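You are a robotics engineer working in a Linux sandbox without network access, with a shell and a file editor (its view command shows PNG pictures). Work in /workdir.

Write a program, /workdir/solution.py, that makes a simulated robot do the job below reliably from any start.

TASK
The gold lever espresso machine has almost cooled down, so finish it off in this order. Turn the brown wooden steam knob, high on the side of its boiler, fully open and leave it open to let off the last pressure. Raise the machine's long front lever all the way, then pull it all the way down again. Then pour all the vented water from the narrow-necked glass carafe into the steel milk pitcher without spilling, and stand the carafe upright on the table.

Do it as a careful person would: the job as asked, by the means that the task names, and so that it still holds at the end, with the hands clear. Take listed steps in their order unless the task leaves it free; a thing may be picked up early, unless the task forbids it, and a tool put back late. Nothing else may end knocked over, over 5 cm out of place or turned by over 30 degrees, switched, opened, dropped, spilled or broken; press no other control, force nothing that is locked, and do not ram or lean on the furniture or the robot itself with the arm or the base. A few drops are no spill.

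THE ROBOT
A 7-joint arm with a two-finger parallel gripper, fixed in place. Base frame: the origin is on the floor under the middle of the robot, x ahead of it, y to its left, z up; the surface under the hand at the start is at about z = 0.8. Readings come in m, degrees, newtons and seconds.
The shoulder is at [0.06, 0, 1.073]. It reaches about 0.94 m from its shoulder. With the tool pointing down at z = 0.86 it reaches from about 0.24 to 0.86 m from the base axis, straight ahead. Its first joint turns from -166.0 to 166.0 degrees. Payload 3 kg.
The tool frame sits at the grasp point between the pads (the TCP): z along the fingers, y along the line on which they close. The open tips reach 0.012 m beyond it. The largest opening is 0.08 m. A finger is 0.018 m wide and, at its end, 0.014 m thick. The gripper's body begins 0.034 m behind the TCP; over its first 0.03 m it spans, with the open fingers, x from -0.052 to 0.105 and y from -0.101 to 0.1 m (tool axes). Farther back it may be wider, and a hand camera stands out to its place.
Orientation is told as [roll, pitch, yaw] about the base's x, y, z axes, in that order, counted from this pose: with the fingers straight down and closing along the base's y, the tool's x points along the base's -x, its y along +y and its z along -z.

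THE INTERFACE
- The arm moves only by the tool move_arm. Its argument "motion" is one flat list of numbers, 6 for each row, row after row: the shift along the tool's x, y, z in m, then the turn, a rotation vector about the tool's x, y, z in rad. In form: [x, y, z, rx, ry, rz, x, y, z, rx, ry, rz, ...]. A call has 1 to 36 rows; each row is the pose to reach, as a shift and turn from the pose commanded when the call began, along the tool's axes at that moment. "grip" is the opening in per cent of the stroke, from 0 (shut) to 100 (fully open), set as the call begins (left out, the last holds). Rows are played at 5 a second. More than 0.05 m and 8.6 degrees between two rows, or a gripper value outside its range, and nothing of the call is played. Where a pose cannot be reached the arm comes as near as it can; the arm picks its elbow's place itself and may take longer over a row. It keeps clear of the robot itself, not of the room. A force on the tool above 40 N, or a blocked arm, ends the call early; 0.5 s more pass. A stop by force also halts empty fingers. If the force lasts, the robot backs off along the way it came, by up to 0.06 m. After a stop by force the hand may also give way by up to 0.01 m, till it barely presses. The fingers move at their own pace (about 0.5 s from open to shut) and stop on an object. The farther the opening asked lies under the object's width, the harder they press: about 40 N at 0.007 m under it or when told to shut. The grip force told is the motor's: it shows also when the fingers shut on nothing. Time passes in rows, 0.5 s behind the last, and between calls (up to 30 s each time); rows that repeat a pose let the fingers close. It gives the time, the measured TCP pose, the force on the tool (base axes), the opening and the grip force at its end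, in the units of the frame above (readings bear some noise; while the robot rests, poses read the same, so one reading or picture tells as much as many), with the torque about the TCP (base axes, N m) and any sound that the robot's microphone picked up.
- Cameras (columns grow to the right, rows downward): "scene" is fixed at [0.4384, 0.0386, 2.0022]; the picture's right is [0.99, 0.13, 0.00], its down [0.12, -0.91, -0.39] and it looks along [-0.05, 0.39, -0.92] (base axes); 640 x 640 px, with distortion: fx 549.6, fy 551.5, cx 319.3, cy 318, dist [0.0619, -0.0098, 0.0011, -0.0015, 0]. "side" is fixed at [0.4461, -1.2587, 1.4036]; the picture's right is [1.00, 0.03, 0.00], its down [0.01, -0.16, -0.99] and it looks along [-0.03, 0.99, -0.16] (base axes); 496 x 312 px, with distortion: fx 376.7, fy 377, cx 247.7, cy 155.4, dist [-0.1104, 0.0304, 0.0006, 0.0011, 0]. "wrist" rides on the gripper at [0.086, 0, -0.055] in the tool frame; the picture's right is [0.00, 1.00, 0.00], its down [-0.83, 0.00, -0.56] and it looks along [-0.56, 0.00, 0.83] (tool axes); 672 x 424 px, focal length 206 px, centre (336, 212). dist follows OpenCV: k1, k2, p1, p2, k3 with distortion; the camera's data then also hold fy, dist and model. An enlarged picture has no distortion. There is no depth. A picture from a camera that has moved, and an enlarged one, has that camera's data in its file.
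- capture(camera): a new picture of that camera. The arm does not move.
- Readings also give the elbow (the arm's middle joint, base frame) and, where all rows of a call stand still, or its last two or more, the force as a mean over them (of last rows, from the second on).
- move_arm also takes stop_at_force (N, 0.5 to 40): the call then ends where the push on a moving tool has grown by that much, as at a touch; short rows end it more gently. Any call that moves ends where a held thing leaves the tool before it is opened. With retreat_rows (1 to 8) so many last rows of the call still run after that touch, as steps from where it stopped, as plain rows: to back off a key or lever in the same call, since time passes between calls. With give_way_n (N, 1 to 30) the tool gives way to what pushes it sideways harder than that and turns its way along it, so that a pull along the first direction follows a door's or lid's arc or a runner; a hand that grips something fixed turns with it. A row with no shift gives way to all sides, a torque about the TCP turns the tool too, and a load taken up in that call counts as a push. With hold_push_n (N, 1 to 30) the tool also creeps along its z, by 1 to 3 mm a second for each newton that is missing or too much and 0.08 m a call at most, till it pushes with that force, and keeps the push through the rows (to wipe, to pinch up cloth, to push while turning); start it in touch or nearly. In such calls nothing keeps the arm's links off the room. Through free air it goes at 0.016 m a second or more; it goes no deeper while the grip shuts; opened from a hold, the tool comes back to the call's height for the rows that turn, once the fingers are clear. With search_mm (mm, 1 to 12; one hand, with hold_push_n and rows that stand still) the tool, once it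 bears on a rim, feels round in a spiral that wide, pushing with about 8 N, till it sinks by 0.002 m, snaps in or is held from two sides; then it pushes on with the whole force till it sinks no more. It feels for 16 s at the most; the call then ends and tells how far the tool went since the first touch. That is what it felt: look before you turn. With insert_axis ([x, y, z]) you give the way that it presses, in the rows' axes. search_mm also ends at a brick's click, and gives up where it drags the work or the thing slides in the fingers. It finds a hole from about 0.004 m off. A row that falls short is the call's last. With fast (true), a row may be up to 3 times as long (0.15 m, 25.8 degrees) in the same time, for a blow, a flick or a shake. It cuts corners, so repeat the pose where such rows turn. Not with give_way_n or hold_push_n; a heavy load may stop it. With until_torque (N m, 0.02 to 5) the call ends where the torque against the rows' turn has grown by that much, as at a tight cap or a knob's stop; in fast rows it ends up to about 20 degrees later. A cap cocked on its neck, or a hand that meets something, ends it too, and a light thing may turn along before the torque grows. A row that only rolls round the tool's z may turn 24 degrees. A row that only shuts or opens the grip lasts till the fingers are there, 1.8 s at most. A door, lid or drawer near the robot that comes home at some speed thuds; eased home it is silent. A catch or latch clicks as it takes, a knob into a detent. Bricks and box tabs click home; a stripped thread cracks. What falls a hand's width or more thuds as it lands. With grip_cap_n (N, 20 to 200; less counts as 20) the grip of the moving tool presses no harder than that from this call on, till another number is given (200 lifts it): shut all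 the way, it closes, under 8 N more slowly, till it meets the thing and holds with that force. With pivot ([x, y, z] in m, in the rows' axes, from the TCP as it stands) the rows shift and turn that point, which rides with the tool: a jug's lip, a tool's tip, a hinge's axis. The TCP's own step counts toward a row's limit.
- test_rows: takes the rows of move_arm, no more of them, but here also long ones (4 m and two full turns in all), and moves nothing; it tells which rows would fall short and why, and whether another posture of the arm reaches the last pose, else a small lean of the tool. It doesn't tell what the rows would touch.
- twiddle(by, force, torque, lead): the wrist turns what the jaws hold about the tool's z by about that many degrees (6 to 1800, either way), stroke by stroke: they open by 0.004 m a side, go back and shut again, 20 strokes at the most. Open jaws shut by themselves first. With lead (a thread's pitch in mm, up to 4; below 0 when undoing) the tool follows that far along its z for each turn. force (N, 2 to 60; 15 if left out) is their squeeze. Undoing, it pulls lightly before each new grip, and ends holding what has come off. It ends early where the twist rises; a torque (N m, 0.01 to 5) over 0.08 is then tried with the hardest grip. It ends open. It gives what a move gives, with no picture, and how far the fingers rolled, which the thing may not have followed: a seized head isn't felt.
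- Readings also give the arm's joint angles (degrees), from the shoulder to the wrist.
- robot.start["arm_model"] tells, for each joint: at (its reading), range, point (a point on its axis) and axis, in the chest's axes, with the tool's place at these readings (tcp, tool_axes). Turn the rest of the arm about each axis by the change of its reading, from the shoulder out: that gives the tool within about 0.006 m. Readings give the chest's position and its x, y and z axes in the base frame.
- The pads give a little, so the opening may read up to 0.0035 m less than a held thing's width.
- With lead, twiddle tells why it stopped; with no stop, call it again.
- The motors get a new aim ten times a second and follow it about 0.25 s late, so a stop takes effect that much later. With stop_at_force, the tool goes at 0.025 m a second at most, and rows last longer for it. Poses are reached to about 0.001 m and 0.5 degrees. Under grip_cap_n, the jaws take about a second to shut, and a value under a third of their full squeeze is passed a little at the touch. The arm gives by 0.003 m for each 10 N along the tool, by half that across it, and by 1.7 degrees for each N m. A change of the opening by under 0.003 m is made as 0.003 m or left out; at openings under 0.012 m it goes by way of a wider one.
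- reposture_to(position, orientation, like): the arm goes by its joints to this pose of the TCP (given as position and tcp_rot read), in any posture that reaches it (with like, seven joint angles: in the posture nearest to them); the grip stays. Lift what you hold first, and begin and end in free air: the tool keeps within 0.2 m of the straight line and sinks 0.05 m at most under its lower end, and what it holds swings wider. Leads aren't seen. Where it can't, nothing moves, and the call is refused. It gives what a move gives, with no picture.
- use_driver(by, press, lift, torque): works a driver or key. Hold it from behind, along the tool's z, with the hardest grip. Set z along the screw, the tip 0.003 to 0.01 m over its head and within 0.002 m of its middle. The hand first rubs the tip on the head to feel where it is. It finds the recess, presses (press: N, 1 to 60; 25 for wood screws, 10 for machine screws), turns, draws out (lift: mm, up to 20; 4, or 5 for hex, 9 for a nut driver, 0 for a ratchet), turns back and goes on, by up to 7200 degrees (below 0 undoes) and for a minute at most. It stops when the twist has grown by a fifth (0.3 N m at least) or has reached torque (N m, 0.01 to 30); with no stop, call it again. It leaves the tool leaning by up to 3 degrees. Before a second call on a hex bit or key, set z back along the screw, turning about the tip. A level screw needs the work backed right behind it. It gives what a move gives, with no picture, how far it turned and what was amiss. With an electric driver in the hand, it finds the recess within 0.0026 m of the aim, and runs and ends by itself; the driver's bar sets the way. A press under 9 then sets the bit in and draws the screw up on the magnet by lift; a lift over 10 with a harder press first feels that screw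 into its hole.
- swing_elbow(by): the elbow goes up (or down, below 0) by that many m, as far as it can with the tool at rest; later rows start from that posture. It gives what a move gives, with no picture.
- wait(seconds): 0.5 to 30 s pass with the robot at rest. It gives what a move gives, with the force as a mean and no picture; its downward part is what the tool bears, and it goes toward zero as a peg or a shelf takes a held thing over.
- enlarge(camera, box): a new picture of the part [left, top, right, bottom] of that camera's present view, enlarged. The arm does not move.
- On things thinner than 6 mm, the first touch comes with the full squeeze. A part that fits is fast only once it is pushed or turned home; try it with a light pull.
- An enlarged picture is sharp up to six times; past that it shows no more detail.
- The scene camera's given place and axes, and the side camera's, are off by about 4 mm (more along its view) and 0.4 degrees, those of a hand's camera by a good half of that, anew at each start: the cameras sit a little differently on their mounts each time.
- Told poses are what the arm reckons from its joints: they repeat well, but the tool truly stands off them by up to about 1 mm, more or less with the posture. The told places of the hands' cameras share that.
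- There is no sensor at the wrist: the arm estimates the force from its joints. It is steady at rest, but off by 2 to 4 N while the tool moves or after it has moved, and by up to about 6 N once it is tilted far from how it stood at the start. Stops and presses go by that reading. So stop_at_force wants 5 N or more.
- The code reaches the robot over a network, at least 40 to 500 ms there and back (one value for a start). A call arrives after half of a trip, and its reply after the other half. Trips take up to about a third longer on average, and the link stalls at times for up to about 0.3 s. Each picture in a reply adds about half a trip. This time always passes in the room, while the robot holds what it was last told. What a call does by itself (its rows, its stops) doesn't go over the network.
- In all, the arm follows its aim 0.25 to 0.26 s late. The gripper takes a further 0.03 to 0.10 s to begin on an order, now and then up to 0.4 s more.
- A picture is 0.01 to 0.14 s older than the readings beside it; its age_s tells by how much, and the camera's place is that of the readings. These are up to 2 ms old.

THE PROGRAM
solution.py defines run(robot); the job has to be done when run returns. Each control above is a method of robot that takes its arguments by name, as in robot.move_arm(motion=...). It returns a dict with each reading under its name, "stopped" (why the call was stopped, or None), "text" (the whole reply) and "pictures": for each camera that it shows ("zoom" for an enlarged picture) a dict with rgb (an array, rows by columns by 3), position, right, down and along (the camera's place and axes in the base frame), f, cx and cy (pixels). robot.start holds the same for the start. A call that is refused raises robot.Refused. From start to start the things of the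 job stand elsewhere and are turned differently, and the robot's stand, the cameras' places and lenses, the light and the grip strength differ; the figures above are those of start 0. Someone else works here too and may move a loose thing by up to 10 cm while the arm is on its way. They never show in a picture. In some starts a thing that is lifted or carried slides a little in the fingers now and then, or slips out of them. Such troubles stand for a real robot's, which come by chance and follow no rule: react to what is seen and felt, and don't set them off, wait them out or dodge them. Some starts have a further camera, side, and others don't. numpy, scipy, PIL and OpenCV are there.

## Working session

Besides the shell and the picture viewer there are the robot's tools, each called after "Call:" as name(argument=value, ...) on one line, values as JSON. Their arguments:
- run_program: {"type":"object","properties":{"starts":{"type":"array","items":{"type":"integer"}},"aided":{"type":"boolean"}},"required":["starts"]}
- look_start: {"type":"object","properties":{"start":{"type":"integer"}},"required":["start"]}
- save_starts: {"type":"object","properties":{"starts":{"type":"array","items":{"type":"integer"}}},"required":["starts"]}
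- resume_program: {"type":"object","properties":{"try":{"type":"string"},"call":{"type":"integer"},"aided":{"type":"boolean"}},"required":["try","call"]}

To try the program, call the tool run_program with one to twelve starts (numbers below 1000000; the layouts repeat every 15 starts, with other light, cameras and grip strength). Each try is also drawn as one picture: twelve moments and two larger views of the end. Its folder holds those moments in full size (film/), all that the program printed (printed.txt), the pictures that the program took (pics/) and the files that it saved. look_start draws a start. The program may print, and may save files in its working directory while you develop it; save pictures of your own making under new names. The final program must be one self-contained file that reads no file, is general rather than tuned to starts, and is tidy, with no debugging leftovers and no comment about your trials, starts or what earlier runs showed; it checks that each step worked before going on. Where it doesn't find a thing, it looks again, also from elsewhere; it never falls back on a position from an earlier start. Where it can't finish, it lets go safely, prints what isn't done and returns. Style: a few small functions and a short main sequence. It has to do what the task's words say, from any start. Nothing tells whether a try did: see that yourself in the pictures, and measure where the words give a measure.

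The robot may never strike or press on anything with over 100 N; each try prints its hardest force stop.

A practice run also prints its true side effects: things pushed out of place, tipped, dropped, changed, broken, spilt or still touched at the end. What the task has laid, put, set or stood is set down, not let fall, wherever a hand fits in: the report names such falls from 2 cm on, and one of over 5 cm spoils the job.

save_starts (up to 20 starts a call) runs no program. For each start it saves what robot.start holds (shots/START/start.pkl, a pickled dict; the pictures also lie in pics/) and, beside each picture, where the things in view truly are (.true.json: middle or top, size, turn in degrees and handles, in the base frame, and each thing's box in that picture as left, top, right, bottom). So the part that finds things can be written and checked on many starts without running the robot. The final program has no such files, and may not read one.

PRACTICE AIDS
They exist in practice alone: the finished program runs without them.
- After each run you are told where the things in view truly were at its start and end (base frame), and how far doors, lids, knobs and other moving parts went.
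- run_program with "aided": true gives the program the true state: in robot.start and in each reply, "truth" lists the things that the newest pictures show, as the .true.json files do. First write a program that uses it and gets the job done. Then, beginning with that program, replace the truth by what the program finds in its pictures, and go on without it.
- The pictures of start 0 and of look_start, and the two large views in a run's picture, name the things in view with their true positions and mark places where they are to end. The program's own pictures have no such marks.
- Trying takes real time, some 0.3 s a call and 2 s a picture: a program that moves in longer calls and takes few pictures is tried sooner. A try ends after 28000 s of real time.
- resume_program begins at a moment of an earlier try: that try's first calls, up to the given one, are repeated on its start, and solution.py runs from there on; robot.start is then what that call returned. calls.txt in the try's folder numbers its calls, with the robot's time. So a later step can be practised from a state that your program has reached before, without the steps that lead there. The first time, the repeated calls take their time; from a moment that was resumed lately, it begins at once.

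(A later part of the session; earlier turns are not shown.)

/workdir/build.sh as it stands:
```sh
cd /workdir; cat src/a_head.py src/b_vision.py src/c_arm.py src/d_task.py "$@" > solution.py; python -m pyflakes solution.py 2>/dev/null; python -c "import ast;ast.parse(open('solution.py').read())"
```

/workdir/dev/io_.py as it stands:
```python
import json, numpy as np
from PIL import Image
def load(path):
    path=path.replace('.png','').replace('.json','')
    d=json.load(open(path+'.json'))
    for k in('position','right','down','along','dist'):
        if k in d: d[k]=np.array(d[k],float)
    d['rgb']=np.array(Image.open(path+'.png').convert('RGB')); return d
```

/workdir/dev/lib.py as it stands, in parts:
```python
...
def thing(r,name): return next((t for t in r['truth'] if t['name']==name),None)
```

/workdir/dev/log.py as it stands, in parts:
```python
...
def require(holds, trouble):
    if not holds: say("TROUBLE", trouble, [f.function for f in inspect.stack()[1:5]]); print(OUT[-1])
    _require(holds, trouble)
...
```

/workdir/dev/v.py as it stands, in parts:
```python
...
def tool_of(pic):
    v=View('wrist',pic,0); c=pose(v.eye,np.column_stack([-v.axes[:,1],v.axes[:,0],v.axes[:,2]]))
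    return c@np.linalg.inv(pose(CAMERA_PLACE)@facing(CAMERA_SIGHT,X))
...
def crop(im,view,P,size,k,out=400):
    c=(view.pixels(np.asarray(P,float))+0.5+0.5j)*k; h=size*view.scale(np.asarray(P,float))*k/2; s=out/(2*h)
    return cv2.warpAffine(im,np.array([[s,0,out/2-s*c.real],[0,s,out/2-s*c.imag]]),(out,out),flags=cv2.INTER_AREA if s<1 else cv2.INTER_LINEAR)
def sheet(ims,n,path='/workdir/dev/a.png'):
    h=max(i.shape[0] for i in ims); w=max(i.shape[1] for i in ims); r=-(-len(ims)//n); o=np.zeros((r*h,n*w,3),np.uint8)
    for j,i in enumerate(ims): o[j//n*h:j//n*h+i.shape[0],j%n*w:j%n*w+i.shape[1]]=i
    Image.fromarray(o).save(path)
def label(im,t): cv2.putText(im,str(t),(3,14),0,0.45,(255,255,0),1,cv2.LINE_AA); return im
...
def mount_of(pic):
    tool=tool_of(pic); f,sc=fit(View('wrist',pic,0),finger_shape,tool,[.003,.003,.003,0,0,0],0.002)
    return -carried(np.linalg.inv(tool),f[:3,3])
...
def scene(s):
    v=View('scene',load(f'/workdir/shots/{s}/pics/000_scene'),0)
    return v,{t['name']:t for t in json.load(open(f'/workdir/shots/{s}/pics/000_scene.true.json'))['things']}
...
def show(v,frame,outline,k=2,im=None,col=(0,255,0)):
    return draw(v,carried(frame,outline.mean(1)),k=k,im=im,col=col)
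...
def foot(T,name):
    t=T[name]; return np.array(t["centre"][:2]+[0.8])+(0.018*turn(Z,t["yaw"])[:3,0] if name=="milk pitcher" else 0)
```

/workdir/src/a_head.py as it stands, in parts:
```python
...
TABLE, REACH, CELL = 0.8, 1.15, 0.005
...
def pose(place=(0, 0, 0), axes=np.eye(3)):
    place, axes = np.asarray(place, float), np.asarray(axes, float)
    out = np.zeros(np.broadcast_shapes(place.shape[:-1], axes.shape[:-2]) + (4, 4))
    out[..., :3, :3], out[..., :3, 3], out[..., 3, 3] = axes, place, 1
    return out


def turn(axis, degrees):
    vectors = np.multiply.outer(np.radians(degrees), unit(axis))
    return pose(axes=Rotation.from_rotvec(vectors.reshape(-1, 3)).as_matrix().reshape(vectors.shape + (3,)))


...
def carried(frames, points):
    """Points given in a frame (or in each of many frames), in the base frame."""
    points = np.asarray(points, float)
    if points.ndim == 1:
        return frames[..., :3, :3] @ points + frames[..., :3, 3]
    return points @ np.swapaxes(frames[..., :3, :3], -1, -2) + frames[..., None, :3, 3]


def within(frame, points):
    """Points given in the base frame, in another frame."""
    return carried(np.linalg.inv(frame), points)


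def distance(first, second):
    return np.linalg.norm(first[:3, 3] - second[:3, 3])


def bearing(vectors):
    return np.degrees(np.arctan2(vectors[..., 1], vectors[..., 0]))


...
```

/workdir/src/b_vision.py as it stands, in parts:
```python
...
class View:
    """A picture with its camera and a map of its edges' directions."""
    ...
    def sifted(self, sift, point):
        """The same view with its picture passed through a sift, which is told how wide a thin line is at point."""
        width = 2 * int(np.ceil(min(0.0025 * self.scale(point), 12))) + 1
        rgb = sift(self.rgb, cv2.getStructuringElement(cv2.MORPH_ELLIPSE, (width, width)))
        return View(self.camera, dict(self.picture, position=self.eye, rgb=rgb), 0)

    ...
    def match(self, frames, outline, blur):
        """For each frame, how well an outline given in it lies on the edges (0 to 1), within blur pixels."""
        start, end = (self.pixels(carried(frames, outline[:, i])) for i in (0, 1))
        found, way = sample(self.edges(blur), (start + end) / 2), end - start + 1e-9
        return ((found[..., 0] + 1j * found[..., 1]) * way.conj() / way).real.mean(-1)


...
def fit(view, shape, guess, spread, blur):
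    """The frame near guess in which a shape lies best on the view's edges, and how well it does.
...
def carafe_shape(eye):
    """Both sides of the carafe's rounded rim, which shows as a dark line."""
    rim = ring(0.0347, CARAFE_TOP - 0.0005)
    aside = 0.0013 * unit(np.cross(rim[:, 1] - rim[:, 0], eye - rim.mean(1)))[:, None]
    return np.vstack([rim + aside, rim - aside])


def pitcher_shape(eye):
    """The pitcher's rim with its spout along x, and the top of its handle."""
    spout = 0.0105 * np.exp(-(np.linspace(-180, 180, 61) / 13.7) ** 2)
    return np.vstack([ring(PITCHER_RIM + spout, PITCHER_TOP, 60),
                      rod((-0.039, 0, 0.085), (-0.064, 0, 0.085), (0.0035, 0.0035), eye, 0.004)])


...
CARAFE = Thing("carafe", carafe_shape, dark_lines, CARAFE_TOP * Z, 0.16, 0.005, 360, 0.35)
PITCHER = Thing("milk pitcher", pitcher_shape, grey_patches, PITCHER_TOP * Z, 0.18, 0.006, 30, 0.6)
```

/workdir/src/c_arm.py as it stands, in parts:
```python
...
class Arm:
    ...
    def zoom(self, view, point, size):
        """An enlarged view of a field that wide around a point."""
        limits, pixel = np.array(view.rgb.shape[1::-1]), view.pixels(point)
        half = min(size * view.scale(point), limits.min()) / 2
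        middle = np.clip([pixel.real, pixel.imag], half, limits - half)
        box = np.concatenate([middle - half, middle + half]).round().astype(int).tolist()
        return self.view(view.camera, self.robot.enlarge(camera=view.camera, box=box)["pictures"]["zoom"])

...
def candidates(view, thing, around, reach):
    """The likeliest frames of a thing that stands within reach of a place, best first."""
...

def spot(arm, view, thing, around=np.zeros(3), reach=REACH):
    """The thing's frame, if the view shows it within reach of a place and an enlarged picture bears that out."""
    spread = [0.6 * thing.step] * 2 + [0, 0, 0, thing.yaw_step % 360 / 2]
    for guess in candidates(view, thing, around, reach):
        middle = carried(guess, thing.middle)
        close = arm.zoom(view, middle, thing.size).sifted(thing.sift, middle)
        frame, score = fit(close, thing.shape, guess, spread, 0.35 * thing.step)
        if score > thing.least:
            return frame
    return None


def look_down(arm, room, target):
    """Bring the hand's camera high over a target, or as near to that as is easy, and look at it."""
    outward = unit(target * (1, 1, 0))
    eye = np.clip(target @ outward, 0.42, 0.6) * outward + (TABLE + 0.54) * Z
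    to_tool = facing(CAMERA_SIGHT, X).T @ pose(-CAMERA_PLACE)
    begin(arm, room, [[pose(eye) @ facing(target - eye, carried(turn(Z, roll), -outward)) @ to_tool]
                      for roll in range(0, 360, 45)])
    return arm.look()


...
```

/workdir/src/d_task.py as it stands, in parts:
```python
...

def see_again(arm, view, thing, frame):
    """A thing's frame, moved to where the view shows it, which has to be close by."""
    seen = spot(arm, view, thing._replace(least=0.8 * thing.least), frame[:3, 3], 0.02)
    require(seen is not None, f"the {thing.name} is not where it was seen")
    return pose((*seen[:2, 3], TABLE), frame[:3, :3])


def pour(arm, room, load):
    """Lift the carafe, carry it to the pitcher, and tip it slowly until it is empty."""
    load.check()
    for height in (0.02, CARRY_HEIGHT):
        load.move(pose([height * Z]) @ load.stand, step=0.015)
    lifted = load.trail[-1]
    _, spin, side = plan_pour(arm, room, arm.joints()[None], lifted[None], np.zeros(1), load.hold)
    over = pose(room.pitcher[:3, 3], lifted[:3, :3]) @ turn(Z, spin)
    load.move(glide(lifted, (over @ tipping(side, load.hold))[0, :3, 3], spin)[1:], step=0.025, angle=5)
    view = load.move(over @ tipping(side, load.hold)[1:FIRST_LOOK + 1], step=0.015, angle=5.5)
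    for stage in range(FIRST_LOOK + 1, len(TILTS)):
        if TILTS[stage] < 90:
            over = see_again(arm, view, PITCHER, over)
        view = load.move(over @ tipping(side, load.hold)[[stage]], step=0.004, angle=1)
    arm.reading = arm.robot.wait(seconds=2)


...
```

```bash
cd /workdir; for s in 17 18 20 21 22 23 24 25 26 27 28 29; do echo "== $s"; grep -E "TROUBLE|STOP|plan|cpu|^lever" runs/020_start$s/log.txt | tr '\n' ';' | cut -c1-400; echo; grep "^fit" runs/020_start$s/log.txt | grep -v check | awk '{printf "%s/%s/%s ", substr($3,1,3), substr($4,1,1), $5}'; echo; done
```

```text
== 17
lever 1.0 -0.0;plan (np.int64(0), np.int64(0), 75);plan (np.int64(0), np.int64(0), 75);cpu 16;

fin/w/0.62 mac/s/0.51 mac/w/0.51 mac/w/0.51 <la/w/0.57 pit/s/0.93 pit/w/0.93 car/s/0.51 car/w/0.52 car/w/0.48 car/w/0.42 car/w/0.42 pit/w/0.88 pit/w/0.92 pit/w/0.90 pit/w/0.81 car/w/0.38 
== 18
lever 0.75 0.0;plan (np.int64(1), np.int64(-15), 75);plan (np.int64(0), np.int64(-15), 75);cpu 17;

fin/w/0.61 mac/s/0.50 mac/w/0.49 mac/w/0.57 <la/w/0.60 pit/s/0.90 pit/w/0.95 car/s/0.18 car/s/0.22 car/s/0.10 car/s/0.12 car/w/0.70 car/w/0.65 car/w/0.58 car/w/0.41 car/w/0.45 pit/w/0.89 pit/w/0.93 pit/w/0.94 pit/w/0.91 car/w/0.44 
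== 20
lever 1.0 0.1;plan (np.int64(3), np.int64(-30), 75);plan (np.int64(0), np.int64(-15), 75);cpu 15;

fin/w/0.69 mac/s/0.51 mac/w/0.51 mac/w/0.54 <la/w/0.59 pit/s/0.33 pit/s/0.92 pit/w/0.63 car/s/0.52 car/w/0.66 car/w/0.55 car/w/0.38 car/w/0.47 pit/w/0.65 pit/w/0.63 pit/w/0.77 pit/w/0.59 car/w/0.44 
== 21
lever 1.25 -0.0;plan (np.int64(0), np.int64(0), 75);plan (np.int64(0), np.int64(0), 75);cpu 16;

fin/w/0.66 mac/s/0.50 mac/w/0.45 mac/w/0.56 <la/w/0.58 pit/s/0.85 pit/w/0.88 car/s/0.65 car/w/0.69 car/w/0.52 car/w/0.42 car/w/0.38 pit/w/0.89 pit/w/0.90 pit/w/0.87 pit/w/0.80 car/w/0.37 
== 22
lever 1.25 0.0;plan (np.int64(0), np.int64(30), -62);plan (np.int64(0), np.int64(30), -62);cpu 14;

fin/w/0.68 mac/s/0.46 mac/w/0.56 mac/w/0.55 <la/w/0.61 pit/s/0.91 pit/w/0.83 car/s/0.18 car/s/0.13 car/s/0.32 car/s/0.12 car/w/0.57 car/w/0.76 car/w/0.57 car/w/0.40 car/w/0.37 pit/w/0.79 pit/w/0.84 pit/w/0.77 pit/w/0.74 car/w/0.38 
== 23
lever 1.0 -0.0;plan (np.int64(0), np.int64(-15), 75);plan (np.int64(0), np.int64(-15), 75);cpu 20;

fin/w/0.71 mac/s/0.53 mac/w/0.51 mac/w/0.55 <la/w/0.61 pit/s/0.90 pit/w/0.93 car/s/0.17 car/s/0.21 car/s/0.10 car/s/0.11 car/w/0.20 car/w/0.10 car/w/0.08 car/w/0.17 car/s/0.66 car/w/0.71 car/w/0.54 car/w/0.41 car/w/0.44 pit/w/0.85 pit/w/0.80 pit/w/0.77 pit/w/0.69 car/w/0.39 
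== 24
lever 1.0 0.0;plan (np.int64(7), np.int64(-60), 75);plan (np.int64(0), np.int64(-60), 75);cpu 14;

fin/w/0.65 mac/s/0.47 mac/w/0.54 mac/w/0.52 <la/w/0.57 pit/s/0.89 pit/w/0.90 car/s/0.43 car/w/0.63 car/w/0.56 car/w/0.54 car/w/0.49 pit/w/0.84 pit/w/0.90 pit/w/0.93 pit/w/0.83 car/w/0.45 
== 25
STOP 85 stopped in row 8: the force on the tool changed by as much as was asked; the commanded pose now lies on the row's line, as far along as the tool got [1.9, -4.9, 5.2];lever 1.25 0.0;plan (np.int64(0), np.int64(90), -75);plan (np.int64(0), np.int64(90), -75);cpu 19;

fin/w/0.70 mac/s/0.44 mac/w/0.49 mac/w/0.52 <la/w/0.55 pit/s/0.90 pit/w/0.90 car/s/0.13 car/s/0.18 car/s/0.43 car/w/0.17 car/w/0.14 car/w/0.10 car/w/0.14 car/w/0.15 car/w/0.15 car/w/0.14 car/w/0.05 car/s/0.61 car/w/0.62 car/w/0.64 car/w/0.47 car/w/0.50 pit/w/0.85 pit/w/0.91 pit/w/0.89 pit/w/0.78 car/w/0.46 
== 26
lever 0.75 -0.0;plan (np.int64(1), np.int64(15), 75);plan (np.int64(0), np.int64(15), 75);cpu 13;

fin/w/0.60 mac/s/0.45 mac/w/0.53 mac/w/0.55 <la/w/0.59 pit/s/0.94 pit/w/0.89 car/s/0.63 car/w/0.67 car/w/0.48 car/w/0.45 car/w/0.33 pit/w/0.64 pit/w/0.57 pit/w/0.74 pit/w/0.50 car/w/0.29 
== 27
lever 1.0 0.0;plan (np.int64(0), np.int64(0), 75);plan (np.int64(0), np.int64(0), 75);cpu 15;

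fin/w/0.71 mac/s/0.44 mac/w/0.52 mac/w/0.56 <la/w/0.59 pit/s/0.93 pit/w/0.93 car/s/0.21 car/s/0.12 car/s/0.15 car/s/0.10 car/w/0.66 car/w/0.75 car/w/0.58 car/w/0.49 car/w/0.42 pit/w/0.84 pit/w/0.86 pit/w/0.77 pit/w/0.72 car/w/0.40 
== 28
lever 1.0 -0.0;plan (np.int64(0), np.int64(-30), 75);plan (np.int64(0), np.int64(-30), 75);cpu 19;

fin/w/0.62 mac/s/0.47 mac/w/0.51 mac/w/0.54 <la/w/0.59 pit/s/0.91 pit/w/0.91 car/s/0.15 car/s/0.20 car/s/0.08 car/s/0.10 car/w/0.54 car/w/0.59 car/w/0.53 car/w/0.41 car/w/0.43 pit/w/0.85 pit/w/0.86 pit/w/0.84 pit/w/0.74 car/w/0.40 
== 29
lever 1.0 -0.0;plan (np.int64(4), np.int64(-30), 75);plan (np.int64(0), np.int64(-30), 75);cpu 15;

fin/w/0.58 mac/s/0.50 mac/w/0.55 mac/w/0.57 <la/w/0.61 pit/s/0.86 pit/w/0.90 car/s/0.19 car/s/0.14 car/s/0.14 car/s/0.12 car/w/0.74 car/w/0.76 car/w/0.59 car/w/0.42 car/w/0.45 pit/w/0.74 pit/w/0.78 pit/w/0.74 pit/w/0.67 car/w/0.46 
```

View /workdir/runs/020_start28/film.png

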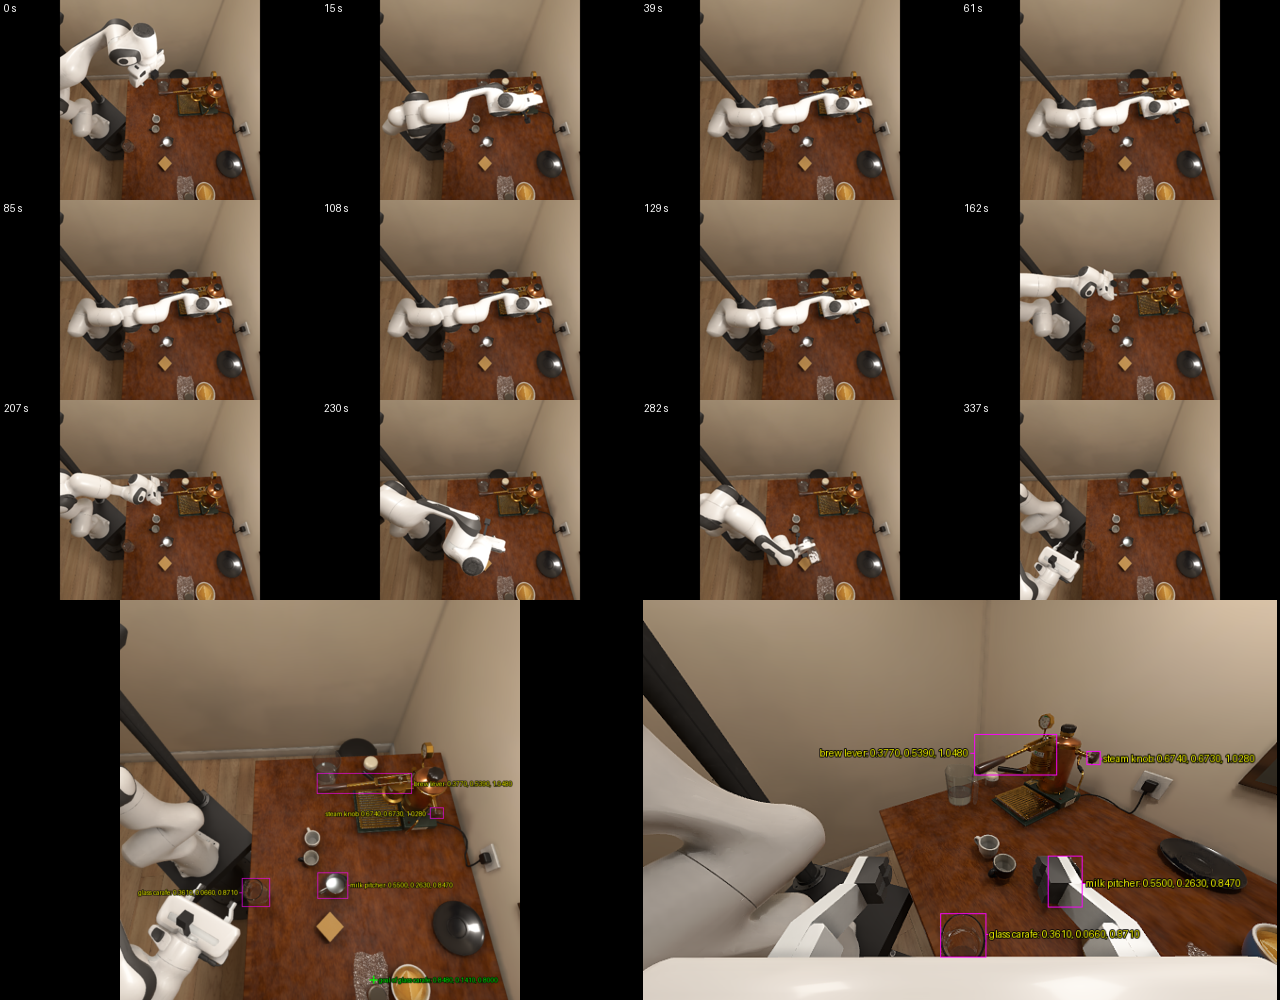

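```bash
cd /workdir && cat runs/020_start26/log.txt | cut -c1-200; ls runs/020_start26/pics | grep png | tr '\n' ' '; echo; grep -n -B3 -A6 STOP runs/020_start25/log.txt
```

```text
fit calibrate finger_shape wrist 0.60 
fit spot machine_shape scene 0.45 [1.2 9.2 0. ]
fit spot machine_shape wrist 0.53 [-1.8  2.1  0. ]
fit open_knob machine_shape wrist 0.55 [ 2.3 -3.7  3.3]
knob -0.3 0.0
knob -0.3 0.0
knob 10.7 10.9
knob 21.4 21.8
knob 33.3 33.3
knob -18.1 42.0
knob -7.0 53.3
knob -0.8 59.6
knob 11.1 71.4
knob 17.3 77.5
knob 28.8 89.1
knob 35.4 95.4
knob -13.1 107.1
knob -6.5 113.6
knob -0.5 120.0
knob -0.0 120.0
knob -0.1 120.0
fit reach_lever <lambda> wrist 0.59 
feel True [ 4.6  5.   5.3  5.   4.7  4.2  3.8  4.8  4.6  6.5  8.8 14. ]
   lever 62.0 carafe z [0.8, 0.941]
feel True [1.7 2.9 1.5 1.4 1.3 0.7 1.1 1.1 0.8 4.  6.5 8.1]
   lever -0.0 carafe z [0.8, 0.941]
lever 0.75 -0.0
fit spot pitcher_shape scene 0.94 [-1.2  9.4]
fit spot pitcher_shape wrist 0.89 [3.2 2.1]
fit spot carafe_shape scene 0.63 [-1.3  9.4]
fit spot carafe_shape wrist 0.67 [-1.5  2.3]
plan (np.int64(1), np.int64(15), 75)
fit spot carafe_shape wrist 0.48 [ 0.2 -0.9]
fit spot carafe_shape wrist 0.45 [-0.  -1.1]
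fit spot carafe_shape wrist 0.33 [ 0.3 -0.7]
fit check <lambda> wrist 0.57  hold [-34.4   0.6  -0.6] 1 w 0.0612 true [-34.7   0.2   1.8] 0
fit check <lambda> wrist 0.59  hold [-34.2   0.4  -0.3] 0 w 0.0612 true [-35.4  -0.8   2. ] 1
fit check <lambda> wrist 0.57  hold [-34.    0.9   0.8] 1 w 0.0612 true [-35.1   0.1   1.9] 1
plan (np.int64(0), np.int64(15), 75)
fit check <lambda> wrist 0.67  hold [-34.2   0.9   0.8] 0 w 0.0612 true [-35.7  -0.2   1.7] 0
fit check <lambda> wrist 0.63  hold [-35.    0.6   0.6] 50 w 0.0612 true [-35.7  -0.9   1.7] 50
fit spot pitcher_shape wrist 0.64 [-0.2 -0.3]
fit check <lambda> wrist 0.63  hold [-34.6   1.5   0.5] 58 w 0.0612 true [-34.8   0.2   1.1] 58
fit spot pitcher_shape wrist 0.57 [-0.3 -0.5]
fit check <lambda> wrist 0.61  hold [-35.3   1.    1.1] 66 w 0.0612 true [-34.5  -0.5   1.8] 66
fit spot pitcher_shape wrist 0.74 [ 0.8 -1.9]
fit check <lambda> wrist 0.65  hold [-35.4   1.    1.4] 74 w 0.0612 true [-34.9  -0.7   1.8] 74
fit spot pitcher_shape wrist 0.50 [ 0.3 -1.3]
fit check <lambda> wrist 0.61  hold [-35.1   0.4  -1.3] 83 w 0.0612 true [-34.7  -0.5   1.2] 82
fit check <lambda> wrist 0.62  hold [-35.1   0.6   0.6] 90 w 0.0612 true [-34.6   0.1   1.6] 89
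fit check <lambda> wrist 0.63  hold [-35.6   0.9   0.6] 98 w 0.061 true [-35.1  -0.2   1.3] 98
fit check <lambda> wrist 0.69  hold [-36.2   0.3   1.8] 107 w 0.061 true [-34.3  -0.4   1.3] 107
fit check <lambda> wrist 0.62  hold [-35.7   0.7   0.3] 116 w 0.061 true [-34.9  -0.3   1.7] 116
fit check <lambda> wrist 0.57  hold [-36.5   0.9   3.1] 124 w 0.061 true [-34.8  -0.1   1.1] 125
fit check <lambda> wrist 0.53  hold [-34.7   1.3   2. ] 1 w 0.061 true [-34.9   0.1   2.1] 2
feel True [-4.9 -4.5 -4.4 -4.7 -4.5 -5.4  0.1  4.1]
   lever -0.0 carafe z [0.8, 0.941]
fit spot carafe_shape wrist 0.29 [ 0.6 -1.8]
cpu 13
000_scene.png 000_side.png 000_wrist.png 002_wrist.png 003_scene.png 004_zoom.png 006_wrist.png 007_zoom.png 008_scene.png 014_wrist.png 016_wrist.png 017_zoom.png 020_wrist.png 021_zoom.png 027_wrist.png 028_zoom.png 034_wrist.png 035_zoom.png 041_wrist.png 042_zoom.png 048_wrist.png 050_zoom.png 056_wrist.png 057_zoom.png 063_wrist.png 064_zoom.png 071_wrist.png 072_zoom.png 078_wrist.png 079_zoom.png 085_wrist.png 086_zoom.png 093_wrist.png 094_zoom.png 100_wrist.png 101_zoom.png 107_wrist.png 108_zoom.png 114_wrist.png 115_zoom.png 121_wrist.png 122_zoom.png 128_wrist.png 129_zoom.png 139_wrist.png 159_wrist.png 175_wrist.png 178_wrist.png 182_scene.png 183_zoom.png 186_wrist.png 187_zoom.png 188_scene.png 189_scene.png 190_zoom.png 193_wrist.png 194_zoom.png 195_scene.png 200_wrist.png 201_zoom.png 203_wrist.png 204_zoom.png 207_wrist.png 208_zoom.png 211_wrist.png 213_wrist.png 215_wrist.png 218_wrist.png 220_wrist.png 221_zoom.png 223_wrist.png 224_zoom.png 226_wrist.png 227_zoom.png 229_wrist.png 230_zoom.png 233_wrist.png 235_wrist.png 237_wrist.png 239_wrist.png 241_wrist.png 243_wrist.png 249_wrist.png 259_wrist.png 268_wrist.png 269_zoom.png 
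15-knob -13.7 106.7
16-knob -5.1 115.2
17-knob -0.5 120.0
18:STOP 85 stopped in row 8: the force on the tool changed by as much as was asked; the commanded pose now lies on the row's line, as far along as the tool got [1.9, -4.9, 5.2]
19-knob -0.2 120.0
20-knob -0.4 120.0
21-fit reach_lever <lambda> wrist 0.55 
22-feel True [4.9 5.  5.1 1.  4.  3.7 3.1 3.1 3.  8. ]
23-   lever 62.0 carafe z [0.8, 0.941]
24-feel True [3.3 3.  2.5 2.7 2.5 1.8 2.3 1.9 2.  2.3 3.  8.3]
```

```bash
cd /workdir && python - <<'E'
exec(open('/workdir/dev/v.py').read())
ims=[]
for r,n in [('020_start26',k) for k in ('207_wrist','208_zoom','269_zoom','229_wrist','224_zoom','230_zoom')]:
    im=np.array(Image.open(f'runs/{r}/pics/{n}.png').convert('RGB')); ims.append(label(cv2.resize(im,None,fx=.7,fy=.7,interpolation=cv2.INTER_AREA),n))
sheet(ims,3)
E
```

```text
(no output)
```

View /workdir/dev/a.png

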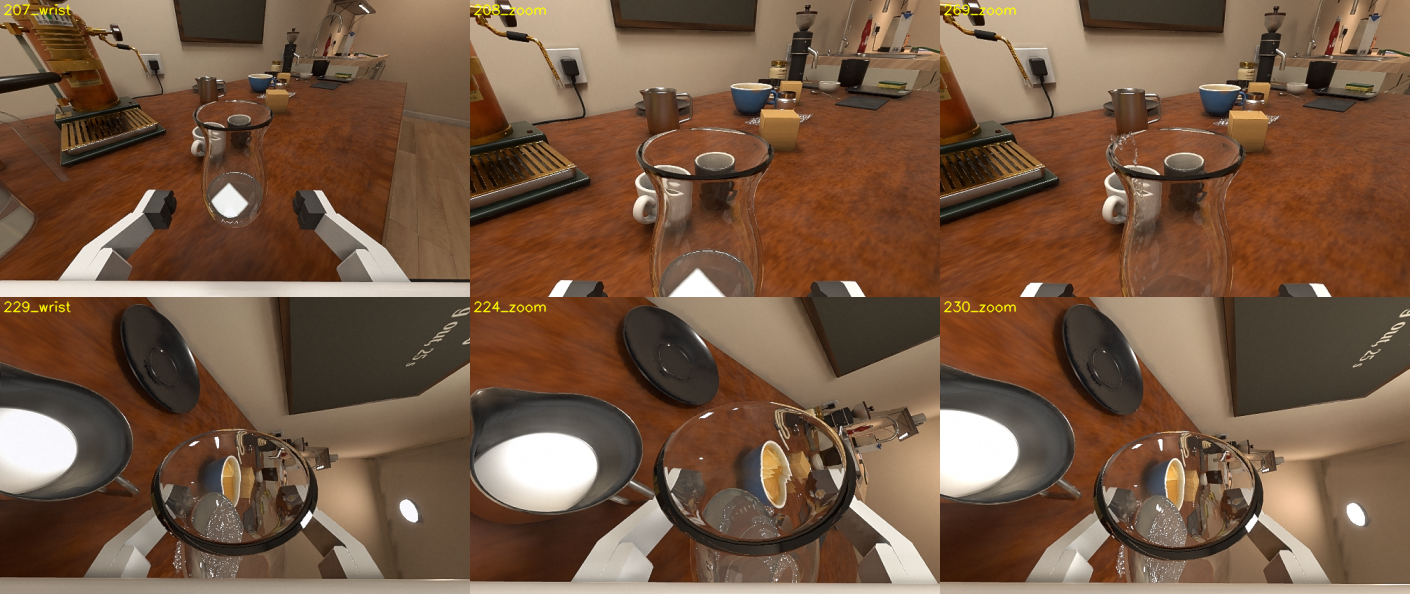

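```bash
cd /workdir && ls runs/020_start26/ ; ls runs/020_start26/pics | head -12; cat runs/020_start26/pics/207_wrist.json | head -c 900; echo; sed -n 195,212p runs/020_start26/calls.txt | cut -c1-160; cat dev/io_.py
```

```text
calls.txt
film
film.png
keep.pkl
log.txt
pics
printed.txt
solution.py
000_scene.json
000_scene.png
000_side.json
000_side.png
000_wrist.json
000_wrist.png
002_wrist.json
002_wrist.png
003_scene.json
003_scene.png
004_zoom.json
004_zoom.png
{"position": [0.0979, 0.359, 0.9918], "right": [0.0015, -1.0, -0.0031], "down": [-0.5612, 0.0018, -0.8277], "along": [0.8277, 0.0029, -0.5612], "f": 206.1, "cx": 336.0, "cy": 212.0, "age_s": 0.044}
195 238.6 s move_arm
196 238.6 s capture
197 238.8 s enlarge
198 241.3 s move_arm
199 241.4 s capture
200 241.6 s enlarge
201 243.9 s move_arm
202 244.0 s capture
203 246.3 s move_arm
204 246.3 s capture
205 248.8 s move_arm
206 248.9 s capture
207 251.4 s move_arm
208 251.5 s capture
209 254.2 s move_arm
210 254.2 s capture
211 256.7 s move_arm
212 256.8 s capture
import json, numpy as np
from PIL import Image
def load(path):
    path=path.replace('.png','').replace('.json','')
    d=json.load(open(path+'.json'))
    for k in('position','right','down','along','dist'):
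        if k in d: d[k]=np.array(d[k],float)
    d['rgb']=np.array(Image.open(path+'.png').convert('RGB')); return d
```

```bash
cd /workdir && cat > dev/close.py <<'E'
exec(open('/workdir/dev/v.py').read())
import os
def close_looks(run):
    s=int(run.split('start')[1]); _,T=scene(s)
    names=sorted(f[:-4] for f in os.listdir(f'/workdir/runs/{run}/pics') if f.endswith('.png'))
    last=max(i for i,n in enumerate(names) if 'scene' in n)
    pairs=[(a,b) for a,b in zip(names[last:],names[last+1:]) if 'wrist' in a and 'zoom' in b]
    mo=mount_of(load(f'/workdir/runs/{run}/pics/002_wrist'))
    out=[]
    for i,(a,b) in enumerate(pairs):
        pa,pb=(load(f'/workdir/runs/{run}/pics/{n}') for n in (a,b)); off=tool_of(pa)[:3,:3]@mo
        nm='milk pitcher' if 3<=i<7 else 'glass carafe'
        out.append((nm,View('wrist',pa,off),View('wrist',pb,off),pose(foot(T,nm))@turn(Z,T[nm]['yaw']+180)))
    return out
NEW=['019_start16','019_start19']+[f'020_start{i}' for i in (17,18,20,21,22,23,24,25,26,27,28,29)]
E
cat > dev/t1.py <<'E'
exec(open('/workdir/dev/close.py').read())
rng=np.random.default_rng(1)
res={}
for run in NEW:
    for i,(nm,v,z,f) in enumerate(close_looks(run)):
        th=CARAFE if nm=='glass carafe' else PITCHER
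        for sn,sift in (('own',th.sift),('rgb',everything)):
            w=v.sifted(sift,carried(f,th.middle))
            yaws=[0] if th is CARAFE else [0,180]
            sp=[.006,.006,0,0,0,0 if th is CARAFE else 8]
            g=pose(np.append(rng.normal(0,.003,2),0))@f
            fr,sc=max((fit(w,th.shape,g@turn(Z,y),sp,0.003) for y in yaws),key=lambda a:a[1])
            dec=[]
            for k in range(3):
                a=rng.uniform(0,360); d=rng.uniform(.035,.1)
                f2,s2=fit(w,th.shape,pose(carried(turn(Z,a),d*X))@fr,sp,0.003)
                if distance(f2,fr)>.005: dec.append(s2)
            res.setdefault((nm,i,sn),[]).append((sc,1000*distance(fr,f),max(dec+[0])))
for k in sorted(res):
    a=np.array(res[k]); print(k,'min %.2f med %.2f | err med %.1f max %.1f | decoy max %.2f'%(a[:,0].min(),np.median(a[:,0]),np.median(a[:,1]),a[:,1].max(),a[:,2].max()))
E
time python dev/t1.py
```

```text
('glass carafe', 0, 'own') min 0.58 med 0.64 | err med 1.0 max 1.9 | decoy max 0.23
('glass carafe', 0, 'rgb') min 0.56 med 0.69 | err med 1.0 max 1.9 | decoy max 0.40
('glass carafe', 1, 'own') min 0.47 med 0.57 | err med 0.9 max 1.6 | decoy max 0.27
('glass carafe', 1, 'rgb') min 0.51 med 0.64 | err med 0.8 max 1.9 | decoy max 0.30
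('glass carafe', 2, 'own') min 0.40 med 0.48 | err med 1.2 max 5.2 | decoy max 0.37
('glass carafe', 2, 'rgb') min 0.48 med 0.56 | err med 1.3 max 6.5 | decoy max 0.49
('glass carafe', 7, 'own') min 0.34 med 0.47 | err med 3.1 max 6.5 | decoy max 0.40
('glass carafe', 7, 'rgb') min 0.45 med 0.52 | err med 3.4 max 6.6 | decoy max 0.44
('milk pitcher', 3, 'own') min 0.74 med 0.88 | err med 0.9 max 2.7 | decoy max 0.44
('milk pitcher', 3, 'rgb') min 0.65 med 0.73 | err med 1.2 max 3.0 | decoy max 0.41
('milk pitcher', 4, 'own') min 0.78 med 0.89 | err med 0.9 max 3.0 | decoy max 0.38
('milk pitcher', 4, 'rgb') min 0.68 med 0.74 | err med 1.0 max 3.2 | decoy max 0.36
('milk pitcher', 5, 'own') min 0.74 med 0.83 | err med 1.1 max 2.7 | decoy max 0.38
('milk pitcher', 5, 'rgb') min 0.63 med 0.71 | err med 1.0 max 2.7 | decoy max 0.32
('milk pitcher', 6, 'own') min 0.67 med 0.75 | err med 1.0 max 2.8 | decoy max 0.42
('milk pitcher', 6, 'rgb') min 0.57 med 0.65 | err med 1.1 max 2.8 | decoy max 0.35
real	0m32.776s
user	0m32.094s
sys	0m0.666s
```

```bash
cd /workdir && cat > dev/t2.py <<'E'
exec(open('/workdir/dev/close.py').read())
ims=[]
for run in ['020_start20','020_start26','020_start29','020_start22']:
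    s=int(run.split('start')[1]); _,T=scene(s)
    names=sorted(f[:-4] for f in os.listdir(f'/workdir/runs/{run}/pics') if f.endswith('.png'))
    sc=[i for i,n in enumerate(names) if 'scene' in n][2]
    i=next(i for i in range(sc,len(names)) if 'wrist' in names[i])
    v=View('wrist',load(f'/workdir/runs/{run}/pics/{names[i]}'),0); z=View('wrist',load(f'/workdir/runs/{run}/pics/{names[i+1]}'),0)
    P=foot(T,'milk pitcher'); g=next(candidates(v,PITCHER,P,0.13))
    w=z.sifted(grey_patches,P+0.095*Z)
    f,s1=fit(w,pitcher_shape,g,[.0036,.0036,0,0,0,15],.0021)
    f2,s2=max((fit(w,pitcher_shape,pose(P)@turn(Z,T['milk pitcher']['yaw']+y),[.0036,.0036,0,0,0,15],.0021) for y in (0,180)),key=lambda a:a[1])
    print(run,T['milk pitcher']['yaw'],bearing(g[:3,0]),bearing(f[:3,0]),s1,bearing(f2[:3,0]),s2)
    ims.append(crop(show(z,f,pitcher_shape(within(f,z.eye)),k=1),z,P+.095*Z,.18,1,300))
    ims.append(crop(w.rgb.astype(np.uint8),z,P+.095*Z,.18,1,300))
sheet(ims,4)
E
python dev/t2.py
```

```text
020_start20 -164.0 180.0 -162.6621936831892 0.9085205684766201 -162.69244974217386 0.9080744454390752
020_start26 100.0 -90.00000000000001 -101.33276558411701 0.0898224674905634 100.0 0.0
020_start29 150.0 150.0 159.68975890728586 0.4499657229003236 -94.96215279138336 0.4509313576958885Traceback (most recent call last):
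  File "/workdir/dev/t2.py", line 9, in <module>
    P=foot(T,'milk pitcher'); g=next(candidates(v,PITCHER,P,0.13))
                                ~~~~^^^^^^^^^^^^^^^^^^^^^^^^^^^^^^
StopIteration
```

View /workdir/dev/a.png

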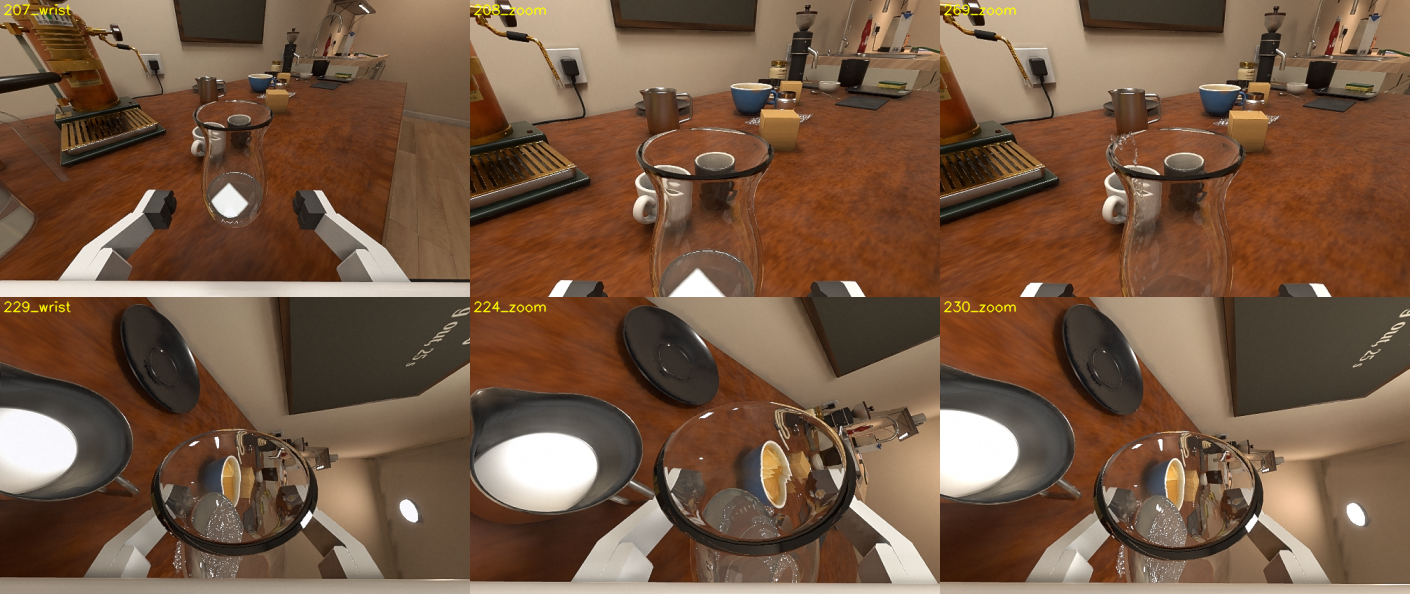

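```bash
cd /workdir && sed -i "s/if 'scene' in n\]\[2\]/if 'scene' in n][3]/" dev/t2.py && python dev/t2.py
```

```text
020_start20 -164.0 89.99999999999999 -163.44227151159077 0.8789624968509268 -163.44938944420585 0.8852810620296002
020_start26 100.0 89.99999999999999 100.44169545401721 0.8241805355929481 100.44823484722629 0.8240343490960247
020_start29 150.0 150.0 149.84564471114774 0.885089461577351 149.85948012458147 0.885181102107305
020_start22 33.0 29.999999999999996 34.64102834398129 0.8357325461614117 34.65848618363963 0.8357029533402799
```

View /workdir/dev/a.png

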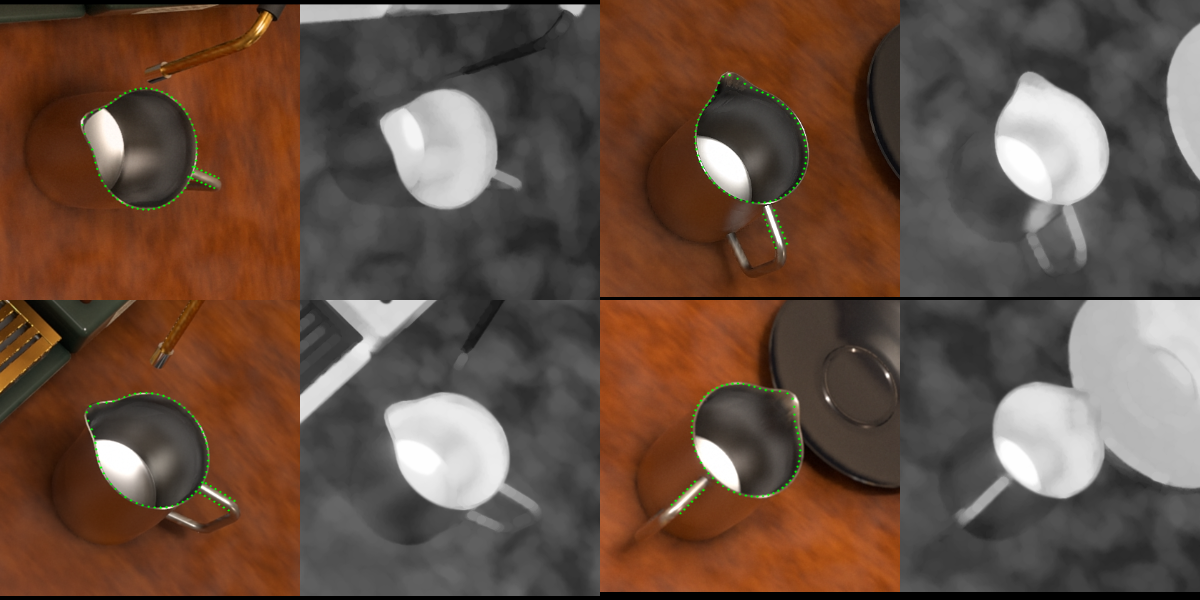

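```bash
cd /workdir && python - <<'E'
p='src/c_arm.py'; s=open(p).read()
a=s.index("def spot("); b=s.index("def look_down(")
s=s[:a]+'''def settle(view, thing, guess):
    """The thing's frame near a guess, whichever way it is turned, and how well it matches."""
    view = view.sifted(thing.sift, carried(guess, thing.middle))
    spread, blur = [0.6 * thing.step] * 2 + [0, 0, 0, thing.yaw_step % 360 / 2], 0.35 * thing.step
    frame, _ = fit(view, thing.shape, guess, spread, blur)
    turns = frame @ turn(Z, np.arange(0, 360, thing.yaw_step / 3))
    best = view.match(turns, thing.shape(within(frame, view.eye)), 3).argmax()
    return fit(view, thing.shape, turns[best], spread, blur)


def spot(arm, view, thing, around=np.zeros(3), reach=REACH):
    """The thing's frame, if the view shows it within reach of a place and an enlarged picture bears that out."""
    for guess in candidates(view, thing, around, reach):
        frame, score = settle(arm.zoom(view, carried(guess, thing.middle), thing.size), thing, guess)
        if score > thing.least:
            return frame
    return None


def see_again(view, thing, frame):
    """A thing's frame, shifted to where a close view shows it; it is trouble if it has been moved far."""
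    guesses = [frame, *candidates(view, thing, frame[:3, 3], 0.12)]
    seen, score = max((settle(view, thing, guess) for guess in guesses), key=lambda found: found[1])
    require(score > 0.8 * thing.least and distance(seen, frame) < 0.02, f"the {thing.name} is not where it was")
    return pose(seen[:3, 3], frame[:3, :3])


'''+s[b:]
open(p,'w').write(s)
p='src/d_task.py'; s=open(p).read()
a=s.index("def see_again("); b=s.index("def pour(")
s=s[:a]+s[b:]
s=s.replace("see_again(arm, ","see_again(")
open(p,'w').write(s)
E
cat > dev/t3.py <<'E'
exec(open('/workdir/dev/close.py').read())
rng=np.random.default_rng(1)
res={}; t=time.time()
for run in NEW:
    for i,(nm,v,z,f) in enumerate(close_looks(run)):
        th=CARAFE if nm=='glass carafe' else PITCHER
        g=pose(np.append(rng.normal(0,.003,2),0))@f@turn(Z,rng.uniform(0,360))
        R=[settle(v,th,q) for q in [g,*candidates(v,th,g[:3,3],0.12)]]
        fr,sc=max(R,key=lambda a:a[1]); dec=max([s for q,s in R if distance(q,fr)>.008]+[0])
        a=rng.uniform(0,360); d=rng.uniform(.03,.1)
        try: r=see_again(v,th,pose(carried(turn(Z,a),d*X))@g); bad=1; print('MISSED',run,i,d,distance(r,f))
        except Trouble: bad=0
        res.setdefault((nm,i),[]).append((sc,1000*distance(fr,f),dec,sc-dec))
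for k in sorted(res):
    a=np.array(res[k]); print(k,'min %.2f med %.2f | err med %.1f max %.1f | decoy max %.2f margin min %.2f'%(a[:,0].min(),np.median(a[:,0]),np.median(a[:,1]),a[:,1].max(),a[:,2].max(),a[:,3].min()))
print((time.time()-t)/14/16)
E
python dev/t3.py
```

```text
('glass carafe', 0) min 0.58 med 0.65 | err med 1.0 max 1.7 | decoy max 0.27 margin min 0.40
('glass carafe', 1) min 0.48 med 0.57 | err med 1.0 max 1.8 | decoy max 0.26 margin min 0.31
('glass carafe', 2) min 0.39 med 0.48 | err med 1.2 max 76.3 | decoy max 0.51 margin min 0.00
('glass carafe', 7) min 0.35 med 0.47 | err med 3.1 max 77.9 | decoy max 0.48 margin min 0.00
('milk pitcher', 3) min 0.74 med 0.88 | err med 0.9 max 2.9 | decoy max 0.45 margin min 0.31
('milk pitcher', 4) min 0.78 med 0.89 | err med 0.9 max 3.0 | decoy max 0.50 margin min 0.32
('milk pitcher', 5) min 0.74 med 0.83 | err med 1.1 max 2.7 | decoy max 0.49 margin min 0.31
('milk pitcher', 6) min 0.67 med 0.75 | err med 1.0 max 2.8 | decoy max 0.48 margin min 0.20
0.5035636265363012
```

```bash
cd /workdir && cat > dev/t4.py <<'E'
exec(open('/workdir/dev/close.py').read())
ims=[]
for run in NEW:
    L=close_looks(run)
    for i in (2,7):
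        nm,v,z,g=L[i]; th=CARAFE
        R=[settle(v,th,q) for q in [g,*candidates(v,th,g[:3,3],0.12)]]
        fr,sc=max(R,key=lambda a:a[1]); D=[a for a in R if distance(a[0],g)>.01]; d=max(D,key=lambda a:a[1])
        print(run,i,'%.2f %.2f'%(R[0][1],d[1]),within(g,d[0][:3,3]))
        if d[1]>R[0][1]-0.1:
            im=show(v,R[0][0],carafe_shape(within(R[0][0],v.eye)),k=1); im=show(v,d[0],carafe_shape(within(d[0],v.eye)),k=1,im=im,col=(0,255,255))
            ims+=[label(im[60:360,186:486].copy(),f'{run} {i}'),np.clip(v.sifted(dark_lines,carried(g,th.middle)).rgb,0,255).astype(np.uint8)[60:360,186:486]]
sheet(ims[:12],4)
E
python dev/t4.py
```

```text
019_start16 2 0.43 0.39 [-0.108  -0.0901  0.    ]
019_start16 7 0.41 0.39 [-0.1103 -0.095   0.    ]
019_start19 2 0.43 0.37 [-0.0072  0.0844  0.    ]
019_start19 7 0.38 0.40 [-0.0068  0.0853  0.    ]
020_start17 2 0.49 0.35 [ 0.0487 -0.1274  0.    ]
020_start17 7 0.46 0.32 [ 0.0512 -0.13    0.    ]
020_start18 2 0.57 0.40 [-0.0502 -0.0895  0.    ]
020_start18 7 0.59 0.41 [-0.0618 -0.1205  0.    ]
020_start20 2 0.53 0.38 [-0.0752  0.0624  0.    ]
020_start20 7 0.51 0.36 [-0.102   0.0756  0.    ]
020_start21 2 0.39 0.26 [-0.1195  0.0066  0.    ]
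020_start21 7 0.42 0.23 [-0.1263 -0.0368  0.    ]
020_start22 2 0.44 0.31 [-0.1123  0.0594  0.    ]
020_start22 7 0.42 0.32 [-0.1204  0.0589  0.    ]
020_start23 2 0.48 0.38 [ 0.0073 -0.1068  0.    ]
020_start23 7 0.49 0.38 [ 0.0056 -0.111   0.    ]
020_start24 2 0.52 0.17 [-0.0411 -0.0548  0.    ]
020_start24 7 0.49 0.19 [-0.0081 -0.0661  0.    ]
020_start25 2 0.49 0.15 [0.0587 0.0301 0.    ]
020_start25 7 0.45 0.18 [0.0347 0.0556 0.    ]
020_start26 2 0.39 0.26 [-0.0426  0.0948  0.    ]
020_start26 7 0.35 0.28 [-0.0456  0.0987  0.    ]
020_start27 2 0.47 0.32 [0.0881 0.0624 0.    ]
020_start27 7 0.49 0.30 [0.0831 0.062  0.    ]
020_start28 2 0.47 0.38 [-0.0207  0.1336  0.    ]
020_start28 7 0.47 0.26 [-0.0245  0.1167  0.    ]
020_start29 2 0.50 0.49 [-0.0599  0.046   0.    ]
020_start29 7 0.47 0.50 [-0.0641  0.0443  0.    ]
```

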